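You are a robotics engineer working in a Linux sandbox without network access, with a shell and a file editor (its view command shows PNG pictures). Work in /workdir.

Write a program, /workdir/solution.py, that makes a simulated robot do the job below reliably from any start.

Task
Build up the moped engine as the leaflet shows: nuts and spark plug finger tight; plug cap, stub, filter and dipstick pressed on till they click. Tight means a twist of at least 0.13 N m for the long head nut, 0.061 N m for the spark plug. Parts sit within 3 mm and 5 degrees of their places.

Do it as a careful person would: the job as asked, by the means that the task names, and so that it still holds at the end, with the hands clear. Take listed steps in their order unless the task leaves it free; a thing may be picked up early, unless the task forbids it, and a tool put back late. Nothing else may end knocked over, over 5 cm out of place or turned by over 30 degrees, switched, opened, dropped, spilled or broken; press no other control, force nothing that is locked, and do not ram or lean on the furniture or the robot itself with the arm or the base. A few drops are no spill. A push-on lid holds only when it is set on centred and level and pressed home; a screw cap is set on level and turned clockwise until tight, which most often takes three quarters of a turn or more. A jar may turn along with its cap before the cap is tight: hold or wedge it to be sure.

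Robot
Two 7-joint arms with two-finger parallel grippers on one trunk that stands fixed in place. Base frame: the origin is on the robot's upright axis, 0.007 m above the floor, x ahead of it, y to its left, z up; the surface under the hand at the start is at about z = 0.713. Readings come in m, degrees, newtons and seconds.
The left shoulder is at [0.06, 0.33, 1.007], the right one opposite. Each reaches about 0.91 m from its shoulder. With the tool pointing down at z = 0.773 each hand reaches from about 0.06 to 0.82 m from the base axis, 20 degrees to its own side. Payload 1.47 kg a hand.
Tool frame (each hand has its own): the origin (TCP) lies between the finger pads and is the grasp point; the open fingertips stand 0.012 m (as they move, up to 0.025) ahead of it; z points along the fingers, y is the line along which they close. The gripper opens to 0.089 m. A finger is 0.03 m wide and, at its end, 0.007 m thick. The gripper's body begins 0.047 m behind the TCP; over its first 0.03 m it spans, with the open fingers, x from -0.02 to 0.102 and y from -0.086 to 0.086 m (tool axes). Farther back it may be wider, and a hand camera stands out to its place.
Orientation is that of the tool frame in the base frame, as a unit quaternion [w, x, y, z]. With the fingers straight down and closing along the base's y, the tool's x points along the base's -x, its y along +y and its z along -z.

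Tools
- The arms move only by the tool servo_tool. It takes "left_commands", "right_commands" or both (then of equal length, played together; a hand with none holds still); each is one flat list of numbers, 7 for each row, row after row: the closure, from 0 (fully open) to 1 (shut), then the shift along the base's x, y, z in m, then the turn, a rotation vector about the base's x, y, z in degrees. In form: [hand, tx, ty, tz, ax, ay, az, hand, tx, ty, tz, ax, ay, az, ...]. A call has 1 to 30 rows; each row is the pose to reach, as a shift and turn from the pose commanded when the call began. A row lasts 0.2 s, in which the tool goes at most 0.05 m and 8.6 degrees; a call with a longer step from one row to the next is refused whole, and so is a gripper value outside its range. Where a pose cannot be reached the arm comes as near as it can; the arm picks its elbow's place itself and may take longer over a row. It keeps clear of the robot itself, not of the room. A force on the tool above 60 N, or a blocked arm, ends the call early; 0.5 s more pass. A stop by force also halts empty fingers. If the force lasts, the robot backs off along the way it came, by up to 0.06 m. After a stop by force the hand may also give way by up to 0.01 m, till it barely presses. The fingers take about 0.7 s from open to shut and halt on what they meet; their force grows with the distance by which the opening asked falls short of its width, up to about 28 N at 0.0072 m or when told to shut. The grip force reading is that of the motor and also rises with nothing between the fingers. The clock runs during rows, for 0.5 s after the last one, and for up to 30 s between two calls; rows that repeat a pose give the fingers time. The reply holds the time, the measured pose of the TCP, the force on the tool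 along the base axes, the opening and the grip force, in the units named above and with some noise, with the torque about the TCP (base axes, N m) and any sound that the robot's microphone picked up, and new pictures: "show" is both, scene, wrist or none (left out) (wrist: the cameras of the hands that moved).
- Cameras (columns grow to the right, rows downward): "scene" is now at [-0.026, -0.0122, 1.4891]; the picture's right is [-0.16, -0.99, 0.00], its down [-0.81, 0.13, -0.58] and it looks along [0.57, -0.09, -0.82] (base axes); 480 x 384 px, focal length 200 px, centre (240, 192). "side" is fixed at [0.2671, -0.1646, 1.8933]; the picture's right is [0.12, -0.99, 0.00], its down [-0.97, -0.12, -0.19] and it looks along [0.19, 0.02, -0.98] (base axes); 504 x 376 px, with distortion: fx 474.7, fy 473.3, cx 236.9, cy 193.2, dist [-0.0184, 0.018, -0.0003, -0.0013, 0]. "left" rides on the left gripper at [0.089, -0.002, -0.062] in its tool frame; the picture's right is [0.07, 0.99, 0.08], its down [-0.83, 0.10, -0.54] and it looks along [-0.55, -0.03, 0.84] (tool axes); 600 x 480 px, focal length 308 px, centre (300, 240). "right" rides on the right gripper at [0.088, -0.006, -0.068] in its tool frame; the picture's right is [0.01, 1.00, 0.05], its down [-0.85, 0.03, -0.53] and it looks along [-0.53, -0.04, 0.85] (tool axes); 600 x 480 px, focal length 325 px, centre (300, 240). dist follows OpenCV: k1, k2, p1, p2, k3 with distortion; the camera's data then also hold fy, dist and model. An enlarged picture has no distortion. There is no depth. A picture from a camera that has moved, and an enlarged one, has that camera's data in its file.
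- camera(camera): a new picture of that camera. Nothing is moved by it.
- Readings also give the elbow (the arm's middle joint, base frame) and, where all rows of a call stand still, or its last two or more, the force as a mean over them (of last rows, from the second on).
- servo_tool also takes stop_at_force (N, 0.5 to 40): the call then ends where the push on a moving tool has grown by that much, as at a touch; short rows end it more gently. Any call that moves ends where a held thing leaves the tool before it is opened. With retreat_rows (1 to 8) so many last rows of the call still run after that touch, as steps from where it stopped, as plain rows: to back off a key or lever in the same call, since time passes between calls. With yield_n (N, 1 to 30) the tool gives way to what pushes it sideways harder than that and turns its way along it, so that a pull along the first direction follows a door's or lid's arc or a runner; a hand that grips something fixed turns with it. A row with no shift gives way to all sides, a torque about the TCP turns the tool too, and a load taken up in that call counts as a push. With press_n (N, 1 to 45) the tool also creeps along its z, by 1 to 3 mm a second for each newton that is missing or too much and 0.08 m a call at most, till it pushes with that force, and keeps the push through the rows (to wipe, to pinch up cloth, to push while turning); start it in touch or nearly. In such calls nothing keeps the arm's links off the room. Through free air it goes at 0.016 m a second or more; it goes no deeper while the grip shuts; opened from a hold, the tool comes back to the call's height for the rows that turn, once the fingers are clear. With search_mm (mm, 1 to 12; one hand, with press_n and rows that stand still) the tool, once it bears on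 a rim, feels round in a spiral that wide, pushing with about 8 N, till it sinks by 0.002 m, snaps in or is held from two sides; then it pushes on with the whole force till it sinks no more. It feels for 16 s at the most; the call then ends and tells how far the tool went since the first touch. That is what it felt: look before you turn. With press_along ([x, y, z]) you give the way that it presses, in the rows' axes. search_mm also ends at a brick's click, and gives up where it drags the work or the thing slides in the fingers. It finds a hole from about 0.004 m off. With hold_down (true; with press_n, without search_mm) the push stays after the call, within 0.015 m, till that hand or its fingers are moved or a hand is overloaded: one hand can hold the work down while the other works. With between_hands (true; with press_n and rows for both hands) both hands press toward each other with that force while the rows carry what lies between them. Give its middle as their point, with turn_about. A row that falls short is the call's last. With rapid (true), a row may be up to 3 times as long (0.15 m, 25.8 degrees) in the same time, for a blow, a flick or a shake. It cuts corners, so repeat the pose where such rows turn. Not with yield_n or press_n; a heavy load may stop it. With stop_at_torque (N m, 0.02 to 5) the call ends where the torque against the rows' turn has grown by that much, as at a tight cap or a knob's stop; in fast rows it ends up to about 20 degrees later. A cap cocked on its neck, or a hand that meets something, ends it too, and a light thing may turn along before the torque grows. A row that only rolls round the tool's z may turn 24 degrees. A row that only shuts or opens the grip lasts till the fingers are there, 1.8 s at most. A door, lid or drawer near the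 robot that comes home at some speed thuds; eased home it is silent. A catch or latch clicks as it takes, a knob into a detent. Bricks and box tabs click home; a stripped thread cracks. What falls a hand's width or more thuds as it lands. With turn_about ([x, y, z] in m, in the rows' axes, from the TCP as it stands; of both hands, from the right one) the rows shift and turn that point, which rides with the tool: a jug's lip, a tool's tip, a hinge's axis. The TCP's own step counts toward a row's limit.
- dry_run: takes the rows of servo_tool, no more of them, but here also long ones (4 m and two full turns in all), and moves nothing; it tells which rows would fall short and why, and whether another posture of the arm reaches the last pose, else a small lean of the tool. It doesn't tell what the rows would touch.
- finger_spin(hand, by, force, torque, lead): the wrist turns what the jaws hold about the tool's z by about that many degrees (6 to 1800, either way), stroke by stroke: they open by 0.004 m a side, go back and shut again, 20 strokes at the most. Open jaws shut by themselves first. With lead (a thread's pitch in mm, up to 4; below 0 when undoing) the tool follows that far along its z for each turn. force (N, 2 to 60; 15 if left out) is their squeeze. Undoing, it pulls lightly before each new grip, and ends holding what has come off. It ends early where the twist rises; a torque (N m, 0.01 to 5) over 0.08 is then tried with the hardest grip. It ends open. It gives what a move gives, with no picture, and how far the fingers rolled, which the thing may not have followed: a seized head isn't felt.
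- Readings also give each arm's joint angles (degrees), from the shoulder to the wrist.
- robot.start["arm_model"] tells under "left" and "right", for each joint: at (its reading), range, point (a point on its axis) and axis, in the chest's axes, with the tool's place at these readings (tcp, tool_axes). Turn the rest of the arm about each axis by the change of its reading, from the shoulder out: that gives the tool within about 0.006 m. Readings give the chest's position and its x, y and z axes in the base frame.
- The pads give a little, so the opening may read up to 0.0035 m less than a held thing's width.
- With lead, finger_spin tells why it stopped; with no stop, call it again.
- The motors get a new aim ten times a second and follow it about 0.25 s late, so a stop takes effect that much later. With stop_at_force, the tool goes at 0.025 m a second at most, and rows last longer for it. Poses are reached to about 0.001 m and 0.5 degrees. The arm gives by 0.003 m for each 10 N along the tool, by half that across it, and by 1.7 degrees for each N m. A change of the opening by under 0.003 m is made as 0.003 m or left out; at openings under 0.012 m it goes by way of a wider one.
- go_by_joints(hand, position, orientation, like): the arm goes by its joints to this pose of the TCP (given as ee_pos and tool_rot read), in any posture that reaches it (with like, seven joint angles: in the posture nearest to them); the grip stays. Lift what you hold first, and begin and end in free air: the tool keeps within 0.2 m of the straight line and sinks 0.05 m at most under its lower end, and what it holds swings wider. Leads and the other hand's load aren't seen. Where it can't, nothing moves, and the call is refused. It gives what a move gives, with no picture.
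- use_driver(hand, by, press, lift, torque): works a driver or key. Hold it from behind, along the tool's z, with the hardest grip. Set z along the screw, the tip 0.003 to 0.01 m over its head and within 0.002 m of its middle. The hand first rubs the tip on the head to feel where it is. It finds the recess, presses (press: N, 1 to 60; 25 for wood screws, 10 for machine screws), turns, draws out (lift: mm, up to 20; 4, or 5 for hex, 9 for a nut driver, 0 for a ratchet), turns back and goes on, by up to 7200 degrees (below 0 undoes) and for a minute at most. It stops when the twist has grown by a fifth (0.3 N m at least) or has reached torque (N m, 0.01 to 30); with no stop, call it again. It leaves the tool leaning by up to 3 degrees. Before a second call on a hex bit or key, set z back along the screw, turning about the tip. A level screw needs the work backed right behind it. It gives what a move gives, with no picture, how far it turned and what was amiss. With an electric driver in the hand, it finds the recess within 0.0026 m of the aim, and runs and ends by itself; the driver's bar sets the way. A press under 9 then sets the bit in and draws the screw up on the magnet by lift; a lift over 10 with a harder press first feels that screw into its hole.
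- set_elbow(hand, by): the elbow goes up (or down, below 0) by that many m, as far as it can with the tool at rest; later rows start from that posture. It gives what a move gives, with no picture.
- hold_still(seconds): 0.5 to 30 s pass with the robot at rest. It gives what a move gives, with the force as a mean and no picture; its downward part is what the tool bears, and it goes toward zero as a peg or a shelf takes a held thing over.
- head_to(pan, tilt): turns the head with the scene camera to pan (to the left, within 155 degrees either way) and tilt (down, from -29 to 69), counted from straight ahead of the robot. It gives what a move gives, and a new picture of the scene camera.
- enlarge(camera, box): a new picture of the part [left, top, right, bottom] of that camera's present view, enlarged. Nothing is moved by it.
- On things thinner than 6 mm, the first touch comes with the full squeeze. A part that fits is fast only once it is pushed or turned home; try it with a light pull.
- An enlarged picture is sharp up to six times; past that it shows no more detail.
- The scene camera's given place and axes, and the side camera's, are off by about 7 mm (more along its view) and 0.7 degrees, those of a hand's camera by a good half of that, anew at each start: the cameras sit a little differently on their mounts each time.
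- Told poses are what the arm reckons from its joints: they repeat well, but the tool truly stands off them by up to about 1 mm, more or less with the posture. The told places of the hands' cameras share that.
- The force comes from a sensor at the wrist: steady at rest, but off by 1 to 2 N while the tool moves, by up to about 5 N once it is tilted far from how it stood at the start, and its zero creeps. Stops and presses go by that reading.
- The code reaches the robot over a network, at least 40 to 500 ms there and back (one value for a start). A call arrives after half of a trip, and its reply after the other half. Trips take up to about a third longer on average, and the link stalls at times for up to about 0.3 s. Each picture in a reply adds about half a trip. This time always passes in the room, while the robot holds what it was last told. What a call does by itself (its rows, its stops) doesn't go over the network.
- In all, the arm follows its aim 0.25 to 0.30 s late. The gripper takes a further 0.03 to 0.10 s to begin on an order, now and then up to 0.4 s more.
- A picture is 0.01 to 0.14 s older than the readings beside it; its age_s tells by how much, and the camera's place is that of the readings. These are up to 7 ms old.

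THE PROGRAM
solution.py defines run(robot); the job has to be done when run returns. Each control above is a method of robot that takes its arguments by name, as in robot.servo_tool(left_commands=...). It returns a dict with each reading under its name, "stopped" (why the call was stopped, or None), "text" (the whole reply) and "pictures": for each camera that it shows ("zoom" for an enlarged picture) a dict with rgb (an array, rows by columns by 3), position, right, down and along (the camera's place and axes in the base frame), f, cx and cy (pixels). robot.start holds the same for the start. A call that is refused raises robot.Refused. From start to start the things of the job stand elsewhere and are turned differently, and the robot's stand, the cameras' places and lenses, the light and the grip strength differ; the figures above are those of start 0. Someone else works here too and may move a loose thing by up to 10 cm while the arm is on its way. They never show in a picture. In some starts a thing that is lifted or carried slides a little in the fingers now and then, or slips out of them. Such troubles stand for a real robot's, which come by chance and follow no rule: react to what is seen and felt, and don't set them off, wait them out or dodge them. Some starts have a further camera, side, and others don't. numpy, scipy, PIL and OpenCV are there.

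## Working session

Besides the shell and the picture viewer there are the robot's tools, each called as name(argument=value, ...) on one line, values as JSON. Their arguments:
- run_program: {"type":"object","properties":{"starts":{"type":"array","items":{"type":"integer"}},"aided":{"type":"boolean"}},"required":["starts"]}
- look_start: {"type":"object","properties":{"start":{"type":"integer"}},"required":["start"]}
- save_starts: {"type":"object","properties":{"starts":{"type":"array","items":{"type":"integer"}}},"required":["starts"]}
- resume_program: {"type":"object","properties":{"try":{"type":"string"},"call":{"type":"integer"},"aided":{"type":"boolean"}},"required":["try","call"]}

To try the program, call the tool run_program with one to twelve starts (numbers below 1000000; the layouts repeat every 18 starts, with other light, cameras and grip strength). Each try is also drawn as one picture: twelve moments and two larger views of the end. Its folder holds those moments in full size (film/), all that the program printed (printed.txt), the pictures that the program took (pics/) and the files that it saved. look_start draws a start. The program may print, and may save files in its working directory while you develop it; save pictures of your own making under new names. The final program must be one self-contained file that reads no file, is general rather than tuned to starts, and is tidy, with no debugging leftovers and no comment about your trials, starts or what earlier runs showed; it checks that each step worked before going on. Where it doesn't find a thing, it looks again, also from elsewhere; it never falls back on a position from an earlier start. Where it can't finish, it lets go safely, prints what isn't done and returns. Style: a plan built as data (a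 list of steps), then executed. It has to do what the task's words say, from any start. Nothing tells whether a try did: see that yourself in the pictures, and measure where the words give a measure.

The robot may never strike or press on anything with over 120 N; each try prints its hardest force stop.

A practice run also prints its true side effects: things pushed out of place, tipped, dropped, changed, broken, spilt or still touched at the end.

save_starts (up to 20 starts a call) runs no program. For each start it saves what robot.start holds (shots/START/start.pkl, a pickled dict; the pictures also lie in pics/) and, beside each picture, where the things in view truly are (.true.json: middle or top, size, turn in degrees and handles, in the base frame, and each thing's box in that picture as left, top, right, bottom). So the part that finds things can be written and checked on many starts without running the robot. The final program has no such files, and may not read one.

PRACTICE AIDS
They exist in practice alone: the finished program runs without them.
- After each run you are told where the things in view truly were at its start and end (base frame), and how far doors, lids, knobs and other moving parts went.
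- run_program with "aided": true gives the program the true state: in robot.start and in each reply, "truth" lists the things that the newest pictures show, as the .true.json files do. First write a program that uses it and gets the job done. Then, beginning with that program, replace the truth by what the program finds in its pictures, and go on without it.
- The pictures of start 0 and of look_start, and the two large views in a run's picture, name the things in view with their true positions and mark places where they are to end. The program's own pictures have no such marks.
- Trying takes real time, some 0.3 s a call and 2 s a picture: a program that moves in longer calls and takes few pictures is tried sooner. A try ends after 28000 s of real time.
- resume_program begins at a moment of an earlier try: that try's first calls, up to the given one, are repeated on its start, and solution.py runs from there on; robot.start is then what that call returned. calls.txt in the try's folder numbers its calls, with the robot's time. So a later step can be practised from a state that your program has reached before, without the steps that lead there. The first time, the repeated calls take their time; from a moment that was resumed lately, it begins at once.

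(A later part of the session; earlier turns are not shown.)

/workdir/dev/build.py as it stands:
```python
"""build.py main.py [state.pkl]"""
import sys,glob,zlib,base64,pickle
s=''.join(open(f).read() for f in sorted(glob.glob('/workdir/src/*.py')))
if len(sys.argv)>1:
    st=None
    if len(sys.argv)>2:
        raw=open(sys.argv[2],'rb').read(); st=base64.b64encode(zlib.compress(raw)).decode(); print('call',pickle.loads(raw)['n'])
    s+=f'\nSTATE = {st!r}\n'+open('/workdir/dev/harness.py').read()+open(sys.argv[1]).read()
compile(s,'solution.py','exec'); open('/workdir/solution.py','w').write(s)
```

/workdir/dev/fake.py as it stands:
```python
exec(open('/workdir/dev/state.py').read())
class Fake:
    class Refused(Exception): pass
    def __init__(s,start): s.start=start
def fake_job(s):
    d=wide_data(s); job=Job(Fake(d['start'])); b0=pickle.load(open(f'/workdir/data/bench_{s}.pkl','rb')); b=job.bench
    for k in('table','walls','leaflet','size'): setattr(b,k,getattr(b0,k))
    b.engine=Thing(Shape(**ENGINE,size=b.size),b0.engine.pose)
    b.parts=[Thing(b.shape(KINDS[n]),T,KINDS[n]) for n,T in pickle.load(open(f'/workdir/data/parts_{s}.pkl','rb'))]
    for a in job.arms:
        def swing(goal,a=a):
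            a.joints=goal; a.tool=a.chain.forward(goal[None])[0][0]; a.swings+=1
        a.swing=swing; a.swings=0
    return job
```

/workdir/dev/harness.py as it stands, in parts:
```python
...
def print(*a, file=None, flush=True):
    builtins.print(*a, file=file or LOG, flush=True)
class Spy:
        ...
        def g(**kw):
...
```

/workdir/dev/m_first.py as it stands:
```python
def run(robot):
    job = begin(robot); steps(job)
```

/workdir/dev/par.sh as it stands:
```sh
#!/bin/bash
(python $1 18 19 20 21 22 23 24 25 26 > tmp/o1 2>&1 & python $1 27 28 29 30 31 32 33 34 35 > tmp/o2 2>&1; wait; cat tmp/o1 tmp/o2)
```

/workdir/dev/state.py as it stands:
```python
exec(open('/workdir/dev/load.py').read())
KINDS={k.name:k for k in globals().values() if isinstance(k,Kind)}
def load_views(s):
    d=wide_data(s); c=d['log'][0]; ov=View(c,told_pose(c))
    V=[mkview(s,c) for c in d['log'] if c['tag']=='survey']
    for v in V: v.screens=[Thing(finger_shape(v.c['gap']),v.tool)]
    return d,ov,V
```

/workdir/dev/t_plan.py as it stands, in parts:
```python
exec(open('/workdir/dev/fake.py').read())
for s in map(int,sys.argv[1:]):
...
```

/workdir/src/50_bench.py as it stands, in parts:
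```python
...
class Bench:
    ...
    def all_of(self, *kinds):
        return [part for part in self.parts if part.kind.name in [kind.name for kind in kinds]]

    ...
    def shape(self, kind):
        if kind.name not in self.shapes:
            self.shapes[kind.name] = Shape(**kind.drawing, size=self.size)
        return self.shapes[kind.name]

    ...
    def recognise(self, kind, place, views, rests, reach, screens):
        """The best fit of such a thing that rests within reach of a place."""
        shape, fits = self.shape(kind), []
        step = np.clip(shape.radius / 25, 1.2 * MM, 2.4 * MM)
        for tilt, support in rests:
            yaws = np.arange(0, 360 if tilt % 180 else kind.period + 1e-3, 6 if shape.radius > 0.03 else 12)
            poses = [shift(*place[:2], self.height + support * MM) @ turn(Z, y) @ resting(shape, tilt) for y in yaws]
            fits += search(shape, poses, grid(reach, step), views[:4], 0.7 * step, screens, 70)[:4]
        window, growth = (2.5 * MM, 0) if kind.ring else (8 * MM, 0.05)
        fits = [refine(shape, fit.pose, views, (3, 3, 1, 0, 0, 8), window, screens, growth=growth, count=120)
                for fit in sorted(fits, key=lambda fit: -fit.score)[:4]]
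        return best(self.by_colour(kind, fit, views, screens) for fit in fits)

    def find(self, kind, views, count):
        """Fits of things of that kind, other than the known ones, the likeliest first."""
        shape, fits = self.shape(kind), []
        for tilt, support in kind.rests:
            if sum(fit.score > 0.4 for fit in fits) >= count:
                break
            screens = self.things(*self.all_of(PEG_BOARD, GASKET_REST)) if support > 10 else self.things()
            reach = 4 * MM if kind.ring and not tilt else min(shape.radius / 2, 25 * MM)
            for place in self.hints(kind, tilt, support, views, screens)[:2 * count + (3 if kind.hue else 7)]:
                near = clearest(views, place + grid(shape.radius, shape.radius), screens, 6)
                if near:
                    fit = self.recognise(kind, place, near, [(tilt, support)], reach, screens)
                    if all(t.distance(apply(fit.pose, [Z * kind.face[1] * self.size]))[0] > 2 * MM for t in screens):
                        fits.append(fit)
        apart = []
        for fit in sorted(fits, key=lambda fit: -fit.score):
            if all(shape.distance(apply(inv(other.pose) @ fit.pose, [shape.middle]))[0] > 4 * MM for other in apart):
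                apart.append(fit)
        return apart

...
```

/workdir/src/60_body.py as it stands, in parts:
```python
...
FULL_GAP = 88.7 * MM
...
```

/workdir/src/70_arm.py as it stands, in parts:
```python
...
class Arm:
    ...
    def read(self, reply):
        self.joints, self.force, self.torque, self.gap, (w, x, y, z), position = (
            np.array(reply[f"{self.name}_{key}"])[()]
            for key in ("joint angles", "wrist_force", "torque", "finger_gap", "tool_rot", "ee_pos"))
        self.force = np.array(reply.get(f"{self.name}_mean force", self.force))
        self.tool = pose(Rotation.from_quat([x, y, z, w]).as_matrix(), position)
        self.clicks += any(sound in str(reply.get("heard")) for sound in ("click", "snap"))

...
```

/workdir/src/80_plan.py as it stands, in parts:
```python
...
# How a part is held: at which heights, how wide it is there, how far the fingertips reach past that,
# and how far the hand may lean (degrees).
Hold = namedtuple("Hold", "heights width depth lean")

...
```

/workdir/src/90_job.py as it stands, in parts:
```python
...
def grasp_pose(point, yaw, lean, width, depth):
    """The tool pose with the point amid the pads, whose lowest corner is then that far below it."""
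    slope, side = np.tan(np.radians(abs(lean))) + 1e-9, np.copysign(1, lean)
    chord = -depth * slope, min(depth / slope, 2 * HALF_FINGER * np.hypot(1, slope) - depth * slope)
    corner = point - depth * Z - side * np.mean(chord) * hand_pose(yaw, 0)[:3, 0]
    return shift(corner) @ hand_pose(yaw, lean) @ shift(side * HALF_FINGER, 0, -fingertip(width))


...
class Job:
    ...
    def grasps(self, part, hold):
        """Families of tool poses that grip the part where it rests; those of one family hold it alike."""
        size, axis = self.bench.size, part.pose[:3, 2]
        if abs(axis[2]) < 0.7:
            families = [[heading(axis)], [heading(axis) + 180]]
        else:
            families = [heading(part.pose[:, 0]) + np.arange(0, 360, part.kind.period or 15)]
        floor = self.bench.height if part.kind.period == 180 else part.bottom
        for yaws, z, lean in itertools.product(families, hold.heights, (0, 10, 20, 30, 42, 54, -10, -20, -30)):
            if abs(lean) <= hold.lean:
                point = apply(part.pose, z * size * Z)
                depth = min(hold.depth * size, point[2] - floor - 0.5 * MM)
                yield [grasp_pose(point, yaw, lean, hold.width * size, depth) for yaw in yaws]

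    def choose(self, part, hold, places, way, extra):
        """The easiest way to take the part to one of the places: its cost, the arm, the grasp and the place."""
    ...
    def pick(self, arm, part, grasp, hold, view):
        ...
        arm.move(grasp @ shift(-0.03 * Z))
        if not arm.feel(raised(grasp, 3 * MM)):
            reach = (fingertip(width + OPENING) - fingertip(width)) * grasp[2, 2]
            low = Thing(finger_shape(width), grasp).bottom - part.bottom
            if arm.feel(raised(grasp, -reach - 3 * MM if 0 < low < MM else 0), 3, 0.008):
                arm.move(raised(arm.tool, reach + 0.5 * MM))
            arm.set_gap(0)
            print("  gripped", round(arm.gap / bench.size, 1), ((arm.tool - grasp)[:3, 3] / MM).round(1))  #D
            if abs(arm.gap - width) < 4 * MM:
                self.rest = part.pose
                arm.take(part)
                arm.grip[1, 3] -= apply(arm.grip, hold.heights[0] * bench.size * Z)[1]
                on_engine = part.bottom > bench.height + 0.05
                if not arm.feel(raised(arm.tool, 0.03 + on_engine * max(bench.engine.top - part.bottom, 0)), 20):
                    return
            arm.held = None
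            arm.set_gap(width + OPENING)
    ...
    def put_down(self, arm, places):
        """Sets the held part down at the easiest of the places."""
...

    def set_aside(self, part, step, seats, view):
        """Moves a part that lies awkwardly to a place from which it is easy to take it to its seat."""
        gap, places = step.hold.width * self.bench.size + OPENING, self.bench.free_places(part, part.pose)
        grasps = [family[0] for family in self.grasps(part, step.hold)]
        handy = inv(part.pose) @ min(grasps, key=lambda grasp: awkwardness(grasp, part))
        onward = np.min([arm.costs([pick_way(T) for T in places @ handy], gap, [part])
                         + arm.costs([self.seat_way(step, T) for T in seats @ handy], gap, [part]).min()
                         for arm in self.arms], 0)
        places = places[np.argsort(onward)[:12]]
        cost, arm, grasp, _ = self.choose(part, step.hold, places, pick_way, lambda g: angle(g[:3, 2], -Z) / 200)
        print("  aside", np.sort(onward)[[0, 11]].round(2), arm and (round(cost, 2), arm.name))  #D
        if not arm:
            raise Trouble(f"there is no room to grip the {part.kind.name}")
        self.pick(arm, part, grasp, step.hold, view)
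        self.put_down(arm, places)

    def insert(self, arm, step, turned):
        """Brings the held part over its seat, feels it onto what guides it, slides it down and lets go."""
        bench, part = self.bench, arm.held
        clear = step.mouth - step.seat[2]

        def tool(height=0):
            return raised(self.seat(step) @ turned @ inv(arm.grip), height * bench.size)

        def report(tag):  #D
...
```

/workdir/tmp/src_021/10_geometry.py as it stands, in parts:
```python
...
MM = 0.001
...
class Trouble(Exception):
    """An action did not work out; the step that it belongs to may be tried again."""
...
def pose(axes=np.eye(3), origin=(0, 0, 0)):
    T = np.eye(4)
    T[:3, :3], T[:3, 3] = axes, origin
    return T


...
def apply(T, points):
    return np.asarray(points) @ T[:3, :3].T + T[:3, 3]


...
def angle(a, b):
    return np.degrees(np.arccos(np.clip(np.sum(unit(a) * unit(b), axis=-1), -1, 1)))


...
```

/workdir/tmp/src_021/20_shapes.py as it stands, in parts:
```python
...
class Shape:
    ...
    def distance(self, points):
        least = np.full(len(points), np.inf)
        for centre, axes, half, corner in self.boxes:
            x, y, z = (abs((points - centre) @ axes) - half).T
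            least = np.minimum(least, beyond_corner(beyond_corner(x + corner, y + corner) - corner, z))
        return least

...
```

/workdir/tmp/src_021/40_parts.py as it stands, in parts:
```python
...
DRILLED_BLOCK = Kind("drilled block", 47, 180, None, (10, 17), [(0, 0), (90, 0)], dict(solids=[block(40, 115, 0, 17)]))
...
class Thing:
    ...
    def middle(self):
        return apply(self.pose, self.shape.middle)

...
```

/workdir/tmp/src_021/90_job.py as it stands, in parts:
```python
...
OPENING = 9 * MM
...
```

View /workdir/tmp/a.png

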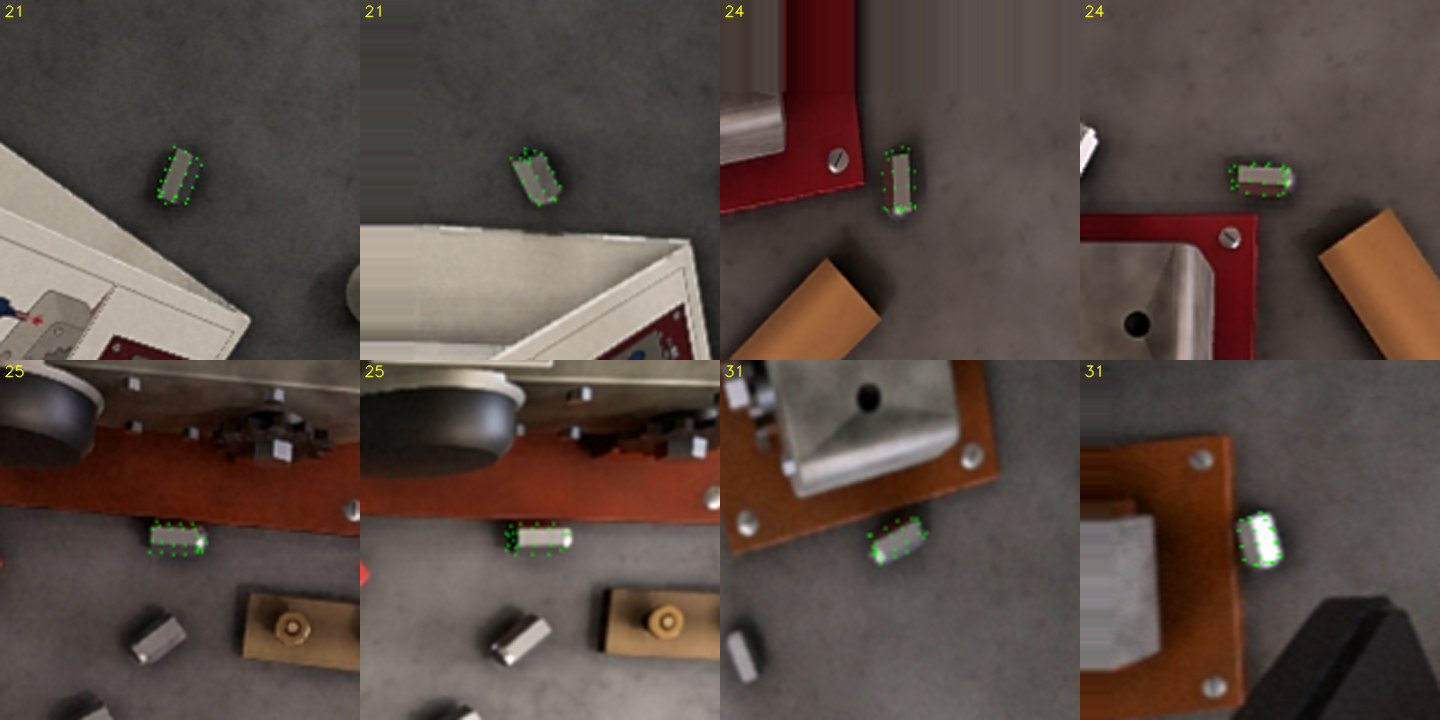

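```bash
cd /workdir && python - <<'E'
p='src/80_plan.py'; s=open(p).read()
s=s.replace('''# and how far the hand may lean (degrees).
Hold = namedtuple("Hold", "heights width depth lean")''','''# how far the hand may lean, and how far it is turned away from gripping the part's sides (degrees).
Hold = namedtuple("Hold", "heights width depth lean skew", defaults=[0])''')
open(p,'w').write(s)
p='src/90_job.py'; s=open(p).read()
s=s.replace("grasp_pose(point, yaw, lean, hold.width * size, depth) for yaw","grasp_pose(point, yaw + hold.skew, lean, hold.width * size, depth) for yaw")
s=s.replace("if abs(arm.gap - width) < 4 * MM:","if (3 * MM if hold.skew else width - 4 * MM) < arm.gap < width + 4 * MM:")
a=s.index("        cost, arm, grasp, _ = self.choose(part, step.hold, places, pick_way"); b=s.index("    def insert(")
s=s[:a]+'''        for hold in (step.hold, *self.makeshift_holds(part, step.hold)):
            cost, arm, grasp, _ = self.choose(part, hold, places, pick_way, lambda g: angle(g[:3, 2], -Z) / 200)
            if arm:
                print("  aside", np.sort(onward)[0].round(2), hold.skew, round(cost, 2), arm.name, round(angle(grasp[:3, 2], -Z)))  #D
                self.pick(arm, part, grasp, hold, view)
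                return self.put_down(arm, places)
        raise Trouble(f"there is no room to grip the {part.kind.name}")

'''+s[b:]
s=s.replace('''    def set_aside(self''','''    def makeshift_holds(self, part, hold):
        """Holds at the part's middle, from all sides, that will do to get it out of a corner."""
        for skew in (0, 90, 30, -30, 60, -60):
            hold = hold._replace(heights=[part.shape.middle[2] / self.bench.size], lean=55, skew=skew)
            closing = next(self.grasps(part, hold))[0][:3, 1]
            width = np.ptp(apply(part.pose, part.shape.corners) @ closing)
            if width + OPENING < FULL_GAP:
                yield hold._replace(width=width / self.bench.size)

    def set_aside(self''')
open(p,'w').write(s)
E
(python dev/t_plan.py 21 24 > tmp/o1 & python dev/t_plan.py 25 31 > tmp/o2; wait; cat tmp/o1 tmp/o2); cat dev/t_find.py
```

```text
21 |nut 1.55,l,20,70 aside .26 0 .45 l 20 .91,l,54,36 |nut None aside .27 -30 .41 r 30 .95,l,54,36 |nut 1.09,l,42,48 |nut 1.23,l,54,36 |plu 1.44,r,42,53 aside .23 0 .26 l 10 .99,l,54,41 |dip 1.51,l,42,48 aside .74 0 .43 l 10 .89,r,54,36 t76
24 |nut 1.89,l,10,80 aside .26 0 .35 l 10 .91,l,54,36 |nut None aside .26 0 .83 r 20 .91,l,54,36 |nut 1.16,r,54,36 |plu 2.31,l,10,85 aside .26 0 .55 l 10 1.01,l,54,41 |cap 1.13,r,42,48 t49
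25 |nut 1.07,l,54,36 |nut None FAIL |nut 2.47,r,0,90 aside .29 0 .36 r 10 .94,l,54,36 |plu 1.22,r,54,41 |cap 3.54,l,20,110 aside .23 0 .32 l 30 .9,l,54,36 |dip 1.96,r,10,80 aside .69 0 .5 r 10 .98,l,54,36 t58
31 |nut 1.44,r,42,48 aside .28 0 .6 r 20 .95,r,54,36 |nut None aside .28 90 .19 r 10 .94,l,54,36 |nut 1.03,r,54,36 |nut 1.04,r,54,36 |plu 1.71,r,20,75 aside .24 0 .3 r 20 1.02,l,54,41 |cap 1.19,r,30,60 |dip 1.01,r,42,48 t52
exec(open('/workdir/dev/state.py').read())
cv2.setNumThreads(1)
TRUE.update({'drilled block':'drilled wooden block','wooden cube':'dipstick block','peg board':'washer peg board','gasket rest':'gasket rest'})
for s in map(int,sys.argv[1:]):
    d,ov,V=load_views(s); t0=time.time(); b=pickle.load(open(f'data/bench_{s}.pkl','rb')); out=str(s)
    for kind,n in KIT:
        F=b.find(kind,V,n); P=[Thing(b.shape(kind),f.pose,kind) for f in F[:n]]; b.parts+=P; tr=[t['centre'] for t in d['truth'] if t['name']==TRUE[kind.name]]
        err=max([min(norm(p.middle-t) for p in P) for t in tr]+[0]) if F else 1
        if err>.004 or not F or F[:n][-1].score<.3 or (len(F)>n and F[n].score>F[n-1].score-.15): out+=f" | {kind.name.split()[-1][:4]} {F[:n][-1].score if F else 0:.2f}/{F[n].score if len(F)>n else 0:.2f}"+(f' ERR {err*1000:.0f}' if err>.004 else '')
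    print(out.replace('0.','.'),f't{time.time()-t0:.0f}',flush=True)
    pickle.dump([(t.kind.name,t.pose) for t in b.parts],open(f'data/parts_{s}.pkl','wb'))
```

View /workdir/tmp/m25.png

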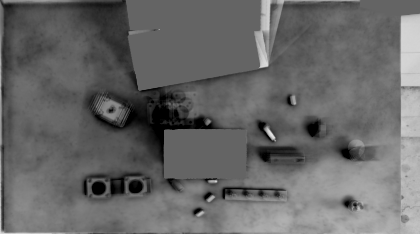

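```bash
cd /workdir && cat > dev/t_x.py <<'E'
exec(open('/workdir/dev/fake.py').read())
s=25; job=fake_job(s); b=job.bench; d,ov,V=load_views(s)
print([(t['name'],t['centre'],t['size'],t.get('tilt')) for t in d['truth'] if 'block' in t['name']], b.all_of(DRILLED_BLOCK)[0].middle)
b.parts=b.parts[:6]
for f in b.find(DRILLED_BLOCK,V,1): print(round(f.score,2),f.pose[:3,3],f.pose[:3,2],f.growth)
E
python dev/t_x.py; dev/par.sh dev/t_find.py
```

```text
[] [ 0.5271 -0.1227  0.7356]
0.54 [ 0.5271 -0.1226  0.7269] [0. 0. 1.] 1.0039710951979717
0.32 [ 0.5781 -0.3251  0.7295] [0. 0. 1.] 0.9914768637764223
0.25 [0.4755 0.1571 0.7269] [0. 0. 1.] 1.0038827364328362
0.2 [ 0.6571 -0.4492  0.7301] [0. 0. 1.] 0.9386471888107963
18 | boar .60/.45 | wash .50/.37 t50
19 | boar .35/.34 | bloc .51/.39 | wash .55/.45 t45
20 | nut .47/.18 ERR 5 t43
21 | boar .44/.35 t50
22 t43
23 t43
24 t44
25 t44
26 t41
27 | bloc .41/.31 | nut .41/.36 ERR 145 t49
28 | plug .37/.27 | nut .38/.25 ERR 4 t52
29 | boar .83/.42 ERR 11 t42
30 | plug .42/.28 t43
31 | boar .34/.34 t42
32 | stub .50/.01 ERR 6 t42
33 t42
34 t45
35 | boar .68/.29 ERR 6 t44
```

```bash
cd /workdir && python - <<'E'
p='src/50_bench.py'; s=open(p).read()
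s=s.replace('''        shape, fits = self.shape(kind), []
        for tilt, support in kind.rests:''','''        shape, fits = self.shape(kind), []
        core = self.size * np.outer([kind.face[1]] if kind.ring else [0, kind.face[1]], Z)
        for tilt, support in kind.rests:''')
s=s.replace("if all(t.distance(apply(fit.pose, [Z * kind.face[1] * self.size]))[0] > 2 * MM for t in screens):","if all(t.distance(apply(fit.pose, core)).min() > 2 * MM for t in screens):")
open(p,'w').write(s)
E
python dev/t_find.py 25; python dev/t_plan.py 25; python dev/build.py dev/m_first.py
```

```text
25 t43
25 |nut 1.09,l,54,36 |nut None aside .3 90 .33 l 20 .95,l,54,36 |nut 1.06,r,54,36 |plu 1.37,r,42,53 aside .26 0 .18 r 0 1.01,r,54,41 |cap 3.54,l,20,110 aside .23 0 .32 l 30 .9,l,54,36 |dip 1.96,r,10,80 aside .69 0 .5 r 10 .98,l,54,36 t64
```

run_program(starts=[21,24,25,29,31,34], aided=true)

```text
start 21: the program ran to its end; ended at 808 s after 432 calls; force stops 0; side effects: none; picture: runs/025_start21/film.png
truly, at the start (base frame, m): base gasket middle [0.286, 0.458, 0.73], turned 93.0 degrees; finned cylinder barrel middle [0.439, 0.486, 0.748], turned 66.0 degrees; copper head gasket middle [0.31, 0.35, 0.73], turned -78.0 degrees; cylinder head middle [0.549, 0.489, 0.731], turned -174.0 degrees; thick washer middle [0.354, -0.11, 0.733], turned 106.0 degrees; thick washer middle [0.358, -0.155, 0.733], turned -90.0 degrees; thick washer middle [0.365, -0.201, 0.733], turned -71.0 degrees; thick washer middle [0.369, -0.248, 0.733], turned 78.0 degrees; long head nut middle [0.599, 0.207, 0.721], turned 38.0 degrees; long head nut middle [0.744, -0.059, 0.721], turned 135.0 degrees; long head nut middle [0.34, 0.037, 0.721], turned -45.0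 degrees; long head nut middle [0.295, 0.246, 0.721], turned -44.0 degrees; spark plug middle [0.258, -0.034, 0.723], turned -126.0 degrees; spark plug cap middle [0.523, -0.012, 0.725], turned -153.0 degrees; intake stub middle [0.629, -0.073, 0.729], turned 24.0 degrees; air filter middle [0.569, 0.077, 0.738], turned -65.0 degrees
truly, at the end (base frame, m): base gasket middle [0.468, 0.225, 0.855], turned -88.0 degrees; finned cylinder barrel middle [0.439, 0.486, 0.748], turned 66.0 degrees; copper head gasket middle [0.31, 0.35, 0.73], turned -78.0 degrees; cylinder head middle [0.549, 0.489, 0.731], turned -174.0 degrees; thick washer middle [0.354, -0.11, 0.733], turned 106.0 degrees; thick washer middle [0.358, -0.155, 0.733], turned -90.0 degrees; thick washer middle [0.365, -0.201, 0.733], turned -71.0 degrees; thick washer middle [0.369, -0.248, 0.733], turned 78.0 degrees; long head nut middle [0.599, 0.207, 0.721], turned 38.0 degrees; long head nut middle [0.744, -0.059, 0.721], turned 135.0 degrees; long head nut middle [0.34, 0.037, 0.721], turned -45.0 degrees; long head nut middle [0.295, 0.246, 0.721], turned -44.0 degrees; spark plug middle [0.258, -0.034, 0.723], turned -126.0 degrees; spark plug cap middle [0.523, -0.012, 0.725], turned -153.0 degrees; intake stub middle [0.629, -0.073, 0.729], turned 24.0 degrees; air filter middle [0.569, 0.077, 0.738], turned -65.0 degrees

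start 24: the program ran to its end; ended at 2491 s after 1197 calls; force stops 4, the hardest at 102 N; side effects: none; picture: runs/025_start24/film.png
truly, at the start (base frame, m): base gasket middle [0.409, 0.309, 0.73], turned -71.0 degrees; finned cylinder barrel middle [0.361, 0.17, 0.748], turned 145.0 degrees; copper head gasket middle [0.386, 0.417, 0.73], turned 114.0 degrees; cylinder head middle [0.547, 0.326, 0.73], turned -109.0 degrees; thick washer middle [0.342, -0.02, 0.732], turned 70.0 degrees; thick washer middle [0.332, -0.065, 0.732], turned -117.0 degrees; thick washer middle [0.32, -0.11, 0.732], turned 63.0 degrees; thick washer middle [0.31, -0.156, 0.732], turned -105.0 degrees; long head nut middle [0.408, -0.158, 0.721], turned -26.0 degrees; long head nut middle [0.399, 0.016, 0.721], turned -127.0 degrees; long head nut middle [0.604, 0.037, 0.721], turned 3.0 degrees; long head nut middle [0.586, -0.059, 0.721], turned -63.0 degrees; spark plug middle [0.648, 0.122, 0.722], turned 84.0 degrees; spark plug cap middle [0.566, -0.351, 0.724], turned 99.0 degrees; intake stub middle [0.345, 0.055, 0.729], turned -118.0 degrees; air filter middle [0.674, -0.23, 0.737], turned -112.0 degrees
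truly, at the end (base frame, m): base gasket middle [0.503, 0.127, 0.817], turned -90.0 degrees; finned cylinder barrel middle [0.504, 0.128, 0.852], turned 88.0 degrees; copper head gasket middle [0.504, 0.128, 0.886], turned 88.0 degrees; cylinder head middle [0.503, 0.129, 0.903], turned -91.0 degrees; thick washer middle [0.48, 0.104, 0.912], turned 133.0 degrees; thick washer middle [0.525, 0.102, 0.912], turned -87.0 degrees; thick washer middle [0.527, 0.152, 0.912], turned 112.0 degrees; thick washer middle [0.481, 0.152, 0.912], turned -99.0 degrees; long head nut middle [0.48, 0.104, 0.927], turned -47.0 degrees; long head nut middle [0.481, 0.153, 0.927], turned -102.0 degrees; long head nut middle [0.526, 0.152, 0.927], turned 63.0 degrees; long head nut middle [0.525, 0.103, 0.927], turned 137.0 degrees; spark plug middle [0.503, 0.129, 0.931], turned -117.0 degrees; spark plug cap middle [0.503, 0.129, 0.969], turned -77.0 degrees; intake stub middle [0.5, 0.04, 0.811], turned 180.0 degrees; air filter middle [0.571, -0.301, 0.737], turned 43.0 degrees

start 25: the program ran to its end; ended at 1899 s after 763 calls; force stops 0; side effects: eng boot is still touched; picture: runs/025_start25/film.png
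truly, at the start (base frame, m): base gasket middle [0.468, 0.23, 0.745], turned -87.0 degrees; finned cylinder barrel middle [0.69, 0.031, 0.763], turned -176.0 degrees; copper head gasket middle [0.475, 0.121, 0.745], turned -87.0 degrees; cylinder head middle [0.697, 0.196, 0.745], turned -115.0 degrees; thick washer middle [0.457, -0.168, 0.747], turned -90.0 degrees; thick washer middle [0.456, -0.215, 0.747], turned -90.0 degrees; thick washer middle [0.456, -0.263, 0.747], turned -90.0 degrees; thick washer middle [0.456, -0.31, 0.747], turned -90.0 degrees; long head nut middle [0.741, -0.345, 0.735], turned -143.0 degrees; long head nut middle [0.444, -0.103, 0.735], turned 160.0 degrees; long head nut middle [0.398, -0.072, 0.735], turned 152.0 degrees; long head nut middle [0.495, -0.109, 0.735], turned -60.0 degrees; spark plug middle [0.645, -0.274, 0.737], turned -51.0 degrees; spark plug cap middle [0.483, -0.001, 0.739], turned 43.0 degrees; intake stub middle [0.432, -0.532, 0.744], turned -79.0 degrees; air filter middle [0.584, -0.527, 0.752], turned -124.0 degrees
truly, at the end (base frame, m): base gasket middle [0.575, -0.027, 0.832], turned -88.0 degrees; finned cylinder barrel middle [0.576, -0.026, 0.867], turned 91.0 degrees; copper head gasket middle [0.576, -0.026, 0.902], turned -89.0 degrees; cylinder head middle [0.576, -0.026, 0.919], turned -89.0 degrees; thick washer middle [0.553, -0.052, 0.927], turned -52.0 degrees; thick washer middle [0.552, -0.002, 0.927], turned -79.0 degrees; thick washer middle [0.599, -0.051, 0.927], turned -85.0 degrees; thick washer middle [0.598, -0.001, 0.927], turned -89.0 degrees; long head nut middle [0.599, -0.05, 0.943], turned 42.0 degrees; long head nut middle [0.552, -0.002, 0.943], turned 96.0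 degrees; long head nut middle [0.554, -0.051, 0.943], turned 48.0 degrees; long head nut middle [0.598, -0.001, 0.943], turned 172.0 degrees; spark plug middle [0.576, -0.026, 0.947], turned 115.0 degrees; spark plug cap middle [0.576, -0.027, 0.986], turned 128.0 degrees; intake stub middle [0.432, -0.532, 0.744], turned -79.0 degrees; air filter middle [0.584, -0.527, 0.752], turned -124.0 degrees

start 29: the program ran to its end; ended at 2044 s after 828 calls; force stops 1, the hardest at 60 N; side effects: eng stub is still touched; picture: runs/025_start29/film.png
truly, at the start (base frame, m): base gasket middle [0.315, 0.262, 0.736], turned -76.0 degrees; finned cylinder barrel middle [0.44, 0.23, 0.75], turned 5.0 degrees; copper head gasket middle [0.34, 0.163, 0.736], turned -76.0 degrees; cylinder head middle [0.63, 0.399, 0.734], turned 56.0 degrees; thick washer middle [0.35, -0.221, 0.736], turned -93.0 degrees; thick washer middle [0.347, -0.265, 0.736], turned -93.0 degrees; thick washer middle [0.345, -0.309, 0.736], turned -93.0 degrees; thick washer middle [0.343, -0.352, 0.736], turned -93.0 degrees; long head nut middle [0.548, -0.328, 0.725], turned 106.0 degrees; long head nut middle [0.467, -0.341, 0.725], turned -52.0 degrees; long head nut middle [0.393, 0.039, 0.725], turned 100.0 degrees; long head nut middle [0.403, -0.03, 0.725], turned -63.0 degrees; spark plug middle [0.421, -0.211, 0.727], turned -120.0 degrees; spark plug cap middle [0.406, -0.105, 0.728], turned -125.0 degrees; intake stub middle [0.575, -0.415, 0.732], turned 88.0 degrees; air filter middle [0.649, -0.037, 0.741], turned -31.0 degrees
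truly, at the end (base frame, m): base gasket middle [0.503, 0.067, 0.815], turned -84.0 degrees; finned cylinder barrel middle [0.502, 0.066, 0.847], turned 94.0 degrees; copper head gasket middle [0.502, 0.066, 0.879], turned -86.0 degrees; cylinder head middle [0.501, 0.065, 0.895], turned 94.0 degrees; long head nut middle [0.479, 0.087, 0.917], turned 46.0 degrees; long head nut middle [0.521, 0.091, 0.917], turned 28.0 degrees; long head nut middle [0.525, 0.045, 0.917], turned 157.0 degrees; long head nut middle [0.483, 0.041, 0.917], turned -76.0 degrees; spark plug middle [0.501, 0.065, 0.921], turned -56.0 degrees; spark plug cap middle [0.501, 0.065, 0.956], turned 53.0 degrees; intake stub middle [0.51, -0.016, 0.809], turned 165.0 degrees; air filter middle [0.649, -0.037, 0.741], turned -31.0 degrees; oil dipstick middle [0.609, -0.16, 0.729], turned 171.0 degrees; drilled wooden block middle [0.515, -0.229, 0.727], turned -84.0 degrees; leaflet middle [0.821, 0.075, 0.862], turned -86.0 degrees; gasket rest middle [0.328, 0.212, 0.727], turned -76.0 degrees

start 31: the program ran to its end; ended at 172 s after 80 calls; force stops 0; side effects: none; picture: runs/025_start31/film.png
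truly, at the start (base frame, m): base gasket middle [0.372, 0.223, 0.734], turned 50.0 degrees; finned cylinder barrel middle [0.678, 0.013, 0.75], turned -70.0 degrees; copper head gasket middle [0.362, 0.117, 0.734], turned 79.0 degrees; cylinder head middle [0.563, 0.298, 0.733], turned -51.0 degrees; thick washer middle [0.429, -0.157, 0.735], turned -114.0 degrees; thick washer middle [0.43, -0.201, 0.735], turned 87.0 degrees; thick washer middle [0.434, -0.245, 0.735], turned 113.0 degrees; thick washer middle [0.435, -0.291, 0.735], turned 89.0 degrees; long head nut middle [0.533, 0.157, 0.724], turned 10.0 degrees; long head nut middle [0.372, 0.003, 0.724], turned -59.0 degrees; long head nut middle [0.58, -0.123, 0.724], turned -127.0 degrees; long head nut middle [0.495, -0.163, 0.724], turned 138.0 degrees; spark plug middle [0.704, -0.099, 0.726], turned -67.0 degrees; spark plug cap middle [0.428, -0.027, 0.728], turned 131.0 degrees; intake stub middle [0.615, -0.413, 0.732], turned -46.0 degrees; air filter middle [0.526, -0.45, 0.74], turned -2.0 degrees
truly, at the end (base frame, m): base gasket middle [0.552, 0.059, 0.815], turned -84.0 degrees; finned cylinder barrel middle [0.678, 0.013, 0.75], turned -70.0 degrees; copper head gasket middle [0.358, 0.119, 0.734], turned 79.0 degrees; cylinder head middle [0.563, 0.298, 0.733], turned -51.0 degrees; thick washer middle [0.429, -0.157, 0.735], turned -114.0 degrees; thick washer middle [0.43, -0.201, 0.735], turned 87.0 degrees; thick washer middle [0.434, -0.245, 0.735], turned 113.0 degrees; thick washer middle [0.435, -0.291, 0.735], turned 89.0 degrees; long head nut middle [0.533, 0.157, 0.724], turned 10.0 degrees; long head nut middle [0.372, 0.003, 0.724], turned -59.0 degrees; long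 head nut middle [0.58, -0.123, 0.724], turned -127.0 degrees; long head nut middle [0.495, -0.163, 0.724], turned 138.0 degrees; spark plug middle [0.704, -0.099, 0.726], turned -67.0 degrees; spark plug cap middle [0.428, -0.027, 0.728], turned 131.0 degrees; intake stub middle [0.615, -0.413, 0.732], turned -46.0 degrees; air filter middle [0.526, -0.45, 0.74], turned -2.0 degrees

start 34: the program ran to its end; ended at 2131 s after 801 calls; force stops 0; side effects: none; picture: runs/025_start34/film.png
truly, at the start (base frame, m): base gasket middle [0.395, -0.255, 0.744], turned -107.0 degrees; finned cylinder barrel middle [0.362, 0.022, 0.759], turned 54.0 degrees; copper head gasket middle [0.379, -0.369, 0.744], turned 72.0 degrees; cylinder head middle [0.602, 0.297, 0.743], turned -138.0 degrees; thick washer middle [0.436, 0.299, 0.745], turned -54.0 degrees; thick washer middle [0.455, 0.261, 0.745], turned 106.0 degrees; thick washer middle [0.474, 0.22, 0.745], turned 97.0 degrees; thick washer middle [0.491, 0.182, 0.745], turned 98.0 degrees; long head nut middle [0.409, -0.091, 0.735], turned 17.0 degrees; long head nut middle [0.407, -0.163, 0.735], turned -9.0 degrees; long head nut middle [0.337, -0.17, 0.735], turned 46.0 degrees; long head nut middle [0.581, -0.256, 0.735], turned -159.0 degrees; spark plug middle [0.63, -0.285, 0.736], turned -166.0 degrees; spark plug cap middle [0.654, -0.113, 0.738], turned 109.0 degrees; intake stub middle [0.459, -0.533, 0.742], turned 83.0 degrees; air filter middle [0.623, -0.002, 0.75], turned -136.0 degrees
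truly, at the end (base frame, m): base gasket middle [0.519, -0.002, 0.822], turned -84.0 degrees; finned cylinder barrel middle [0.521, -0.001, 0.854], turned 96.0 degrees; copper head gasket middle [0.52, -0.001, 0.885], turned -85.0 degrees; cylinder head middle [0.521, -0.002, 0.9], turned -85.0 degrees; thick washer middle [0.502, -0.025, 0.908], turned -5.0 degrees; thick washer middle [0.498, 0.02, 0.908], turned 152.0 degrees; thick washer middle [0.539, 0.023, 0.908], turned 103.0 degrees; thick washer middle [0.542, -0.021, 0.908], turned 153.0 degrees; long head nut middle [0.542, -0.021, 0.922], turned 134.0 degrees; long head nut middle [0.502, -0.025, 0.922], turned -78.0 degrees; long head nut middle [0.538, 0.023, 0.922], turned -35.0 degrees; long head nut middle [0.498, 0.019, 0.922], turned -95.0 degrees; spark plug middle [0.521, -0.002, 0.926], turned -97.0 degrees; spark plug cap middle [0.521, -0.002, 0.96], turned -47.0 degrees; intake stub middle [0.527, -0.08, 0.816], turned -44.0 degrees; air filter middle [0.527, -0.08, 0.843], turned -180.0 degrees
```

```bash
cd /workdir && ls src dev && wc -l src/*.py && for s in 21 24 25 29 31 34; do echo "== $s"; grep -n -A12 "CRASH" runs/025_start$s/log.txt | cut -c1-200 | head -30; grep -n "Trying again\|DONE\|not done\|Not done" runs/025_start$s/log.txt runs/025_start$s/printed.txt | cut -c1-220; done
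```

```text
dev:
base0.py
build.py
cal0.py
fake.py
fitparts.py
harness.py
kin0.py
lg.sh
load.py
m_first.py
m_nut.py
m_servo.py
m_x.py
notes.py
par.sh
shapefit.py
sheet.py
show.py
spy.sh
state.py
t_base.py
t_find.py
t_flip.py
t_gask.py
t_leaf.py
t_map.py
t_one.py
t_pat.py
t_plan.py
t_size.py
t_wood.py
t_x.py
truth.py
x_survey.py

src:
10_geometry.py
20_shapes.py
30_views.py
35_fitting.py
40_parts.py
50_bench.py
60_body.py
70_arm.py
80_plan.py
90_job.py
   67 src/10_geometry.py
  117 src/20_shapes.py
  172 src/30_views.py
   96 src/35_fitting.py
  102 src/40_parts.py
  235 src/50_bench.py
  137 src/60_body.py
  253 src/70_arm.py
   39 src/80_plan.py
  486 src/90_job.py
 1704 total
== 21
runs/025_start21/log.txt:13:Trying again: the right arm has no free way.
runs/025_start21/log.txt:14:Trying again: the right arm has no free way.
runs/025_start21/log.txt:15:Trying again: the right arm has no free way.
runs/025_start21/log.txt:19:Trying again: no base gasket is to be seen.
runs/025_start21/log.txt:22:Trying again: no base gasket is to be seen.
runs/025_start21/log.txt:25:Trying again: no base gasket is to be seen.
runs/025_start21/log.txt:28:Trying again: no base gasket is to be seen.
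runs/025_start21/log.txt:32:Trying again: no base gasket is to be seen.
runs/025_start21/log.txt:35:Trying again: no base gasket is to be seen.
runs/025_start21/log.txt:38:Trying again: no base gasket is to be seen.
== 24
runs/025_start24/log.txt:116:Trying again: the fingers did not get the head nut.
runs/025_start24/log.txt:176:Trying again: the head nut slipped out.
runs/025_start24/log.txt:272:Trying again: the right arm refused: 48 is not a number from 1 to 45.
runs/025_start24/log.txt:281:Trying again: the right arm refused: 48 is not a number from 1 to 45.
runs/025_start24/log.txt:336:Trying again: the right arm stopped in row 4 (right hand): the force on the tool passed its limit at 69 N (the readings are from after the stop); the commanded pose is now the measured one.
runs/025_start24/log.txt:372:Trying again: the right arm stopped in row 4 (right hand): the force on the tool passed its limit at 60 N (the readings are from after the stop); the commanded pose is now the measured one.
runs/025_start24/log.txt:394:Trying again: the right arm stopped (right hand): the force on the tool passed its limit at 74 N (the readings are from after the stop); the commanded pose is now the measured one.
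runs/025_start24/log.txt:420:Trying again: the right arm stopped in row 4 (right hand): the force on the tool passed its limit at 102 N (the readings are from after the stop); the commanded pose is now the measured one.
runs/025_start24/log.txt:465:Trying again: no air filter is to be seen.
runs/025_start24/log.txt:506:Trying again: no air filter is to be seen.
runs/025_start24/log.txt:541:Trying again: no air filter is to be seen.
runs/025_start24/log.txt:581:Trying again: no air filter is to be seen.
runs/025_start24/log.txt:617:Trying again: no air filter is to be seen.
runs/025_start24/log.txt:656:Trying again: no air filter is to be seen.
== 25
runs/025_start25/log.txt:172:Trying again: the head nut has been moved.
runs/025_start25/log.txt:253:Trying again: the left arm refused: 48 is not a number from 1 to 45.
runs/025_start25/log.txt:262:Trying again: the left arm refused: 48 is not a number from 1 to 45.
runs/025_start25/log.txt:271:Trying again: the left arm refused: 48 is not a number from 1 to 45.
runs/025_start25/log.txt:289:Trying again: the left arm refused: 48 is not a number from 1 to 45.
runs/025_start25/log.txt:298:Trying again: the left arm refused: 48 is not a number from 1 to 45.
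runs/025_start25/log.txt:307:Trying again: the left arm refused: 48 is not a number from 1 to 45.
runs/025_start25/log.txt:325:Trying again: the left arm refused: 48 is not a number from 1 to 45.
runs/025_start25/log.txt:334:Trying again: the left arm refused: 48 is not a number from 1 to 45.
runs/025_start25/log.txt:343:Trying again: the left arm refused: 48 is not a number from 1 to 45.
runs/025_start25/log.txt:363:Trying again: the left arm refused: 48 is not a number from 1 to 45.
runs/025_start25/log.txt:372:Trying again: the left arm refused: 48 is not a number from 1 to 45.
runs/025_start25/log.txt:381:Trying again: the left arm refused: 48 is not a number from 1 to 45.
== 29
runs/025_start29/log.txt:13:Trying again: the left arm has no free way.
runs/025_start29/log.txt:14:Trying again: the left arm has no free way.
runs/025_start29/log.txt:15:Trying again: the left arm has no free way.
runs/025_start29/log.txt:26:Trying again: the left arm has no free way.
runs/025_start29/log.txt:27:Trying again: the left arm has no free way.
runs/025_start29/log.txt:28:Trying again: the left arm has no free way.
runs/025_start29/log.txt:38:Trying again: the left arm has no free way.
runs/025_start29/log.txt:39:Trying again: the left arm has no free way.
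runs/025_start29/log.txt:243:Trying again: the spark plug slipped out.
runs/025_start29/log.txt:310:Trying again: the right arm refused: 48 is not a number from 1 to 45.
runs/025_start29/log.txt:319:Trying again: the right arm refused: 48 is not a number from 1 to 45.
runs/025_start29/log.txt:328:Trying again: the right arm refused: 48 is not a number from 1 to 45.
runs/025_start29/log.txt:346:Trying again: the right arm refused: 48 is not a number from 1 to 45.
runs/025_start29/log.txt:355:Trying again: the right arm refused: 48 is not a number from 1 to 45.
runs/025_start29/log.txt:364:Trying again: the right arm refused: 48 is not a number from 1 to 45.
runs/025_start29/log.txt:384:Trying again: the right arm refused: 48 is not a number from 1 to 45.
runs/025_start29/log.txt:393:Trying again: the right arm refused: 48 is not a number from 1 to 45.
runs/025_start29/log.txt:402:Trying again: the right arm refused: 48 is not a number from 1 to 45.
runs/025_start29/log.txt:405:Trying again: the right arm stopped (right hand): the force on the tool passed its limit at 60 N (the readings are from after the stop); the commanded pose is now the measured one.
== 31
runs/025_start31/log.txt:19:Trying again: the right arm has no free way.
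runs/025_start31/log.txt:20:Trying again: the right arm has no free way.
runs/025_start31/log.txt:21:Trying again: the right arm has no free way.
runs/025_start31/log.txt:22:Trying again: the right arm has no free way.
runs/025_start31/log.txt:23:Trying again: the right arm has no free way.
runs/025_start31/log.txt:24:Trying again: the right arm has no free way.
runs/025_start31/log.txt:25:Trying again: the right arm has no free way.
runs/025_start31/log.txt:26:Trying again: the right arm has no free way.
runs/025_start31/log.txt:27:Trying again: the right arm has no free way.
runs/025_start31/log.txt:28:Trying again: the right arm has no free way.
== 34
runs/025_start34/log.txt:332:Trying again: the right arm refused: 48 is not a number from 1 to 45.
runs/025_start34/log.txt:341:Trying again: the right arm refused: 48 is not a number from 1 to 45.
runs/025_start34/log.txt:350:Trying again: the right arm refused: 48 is not a number from 1 to 45.
runs/025_start34/log.txt:390:DONE 793 2131.2
```

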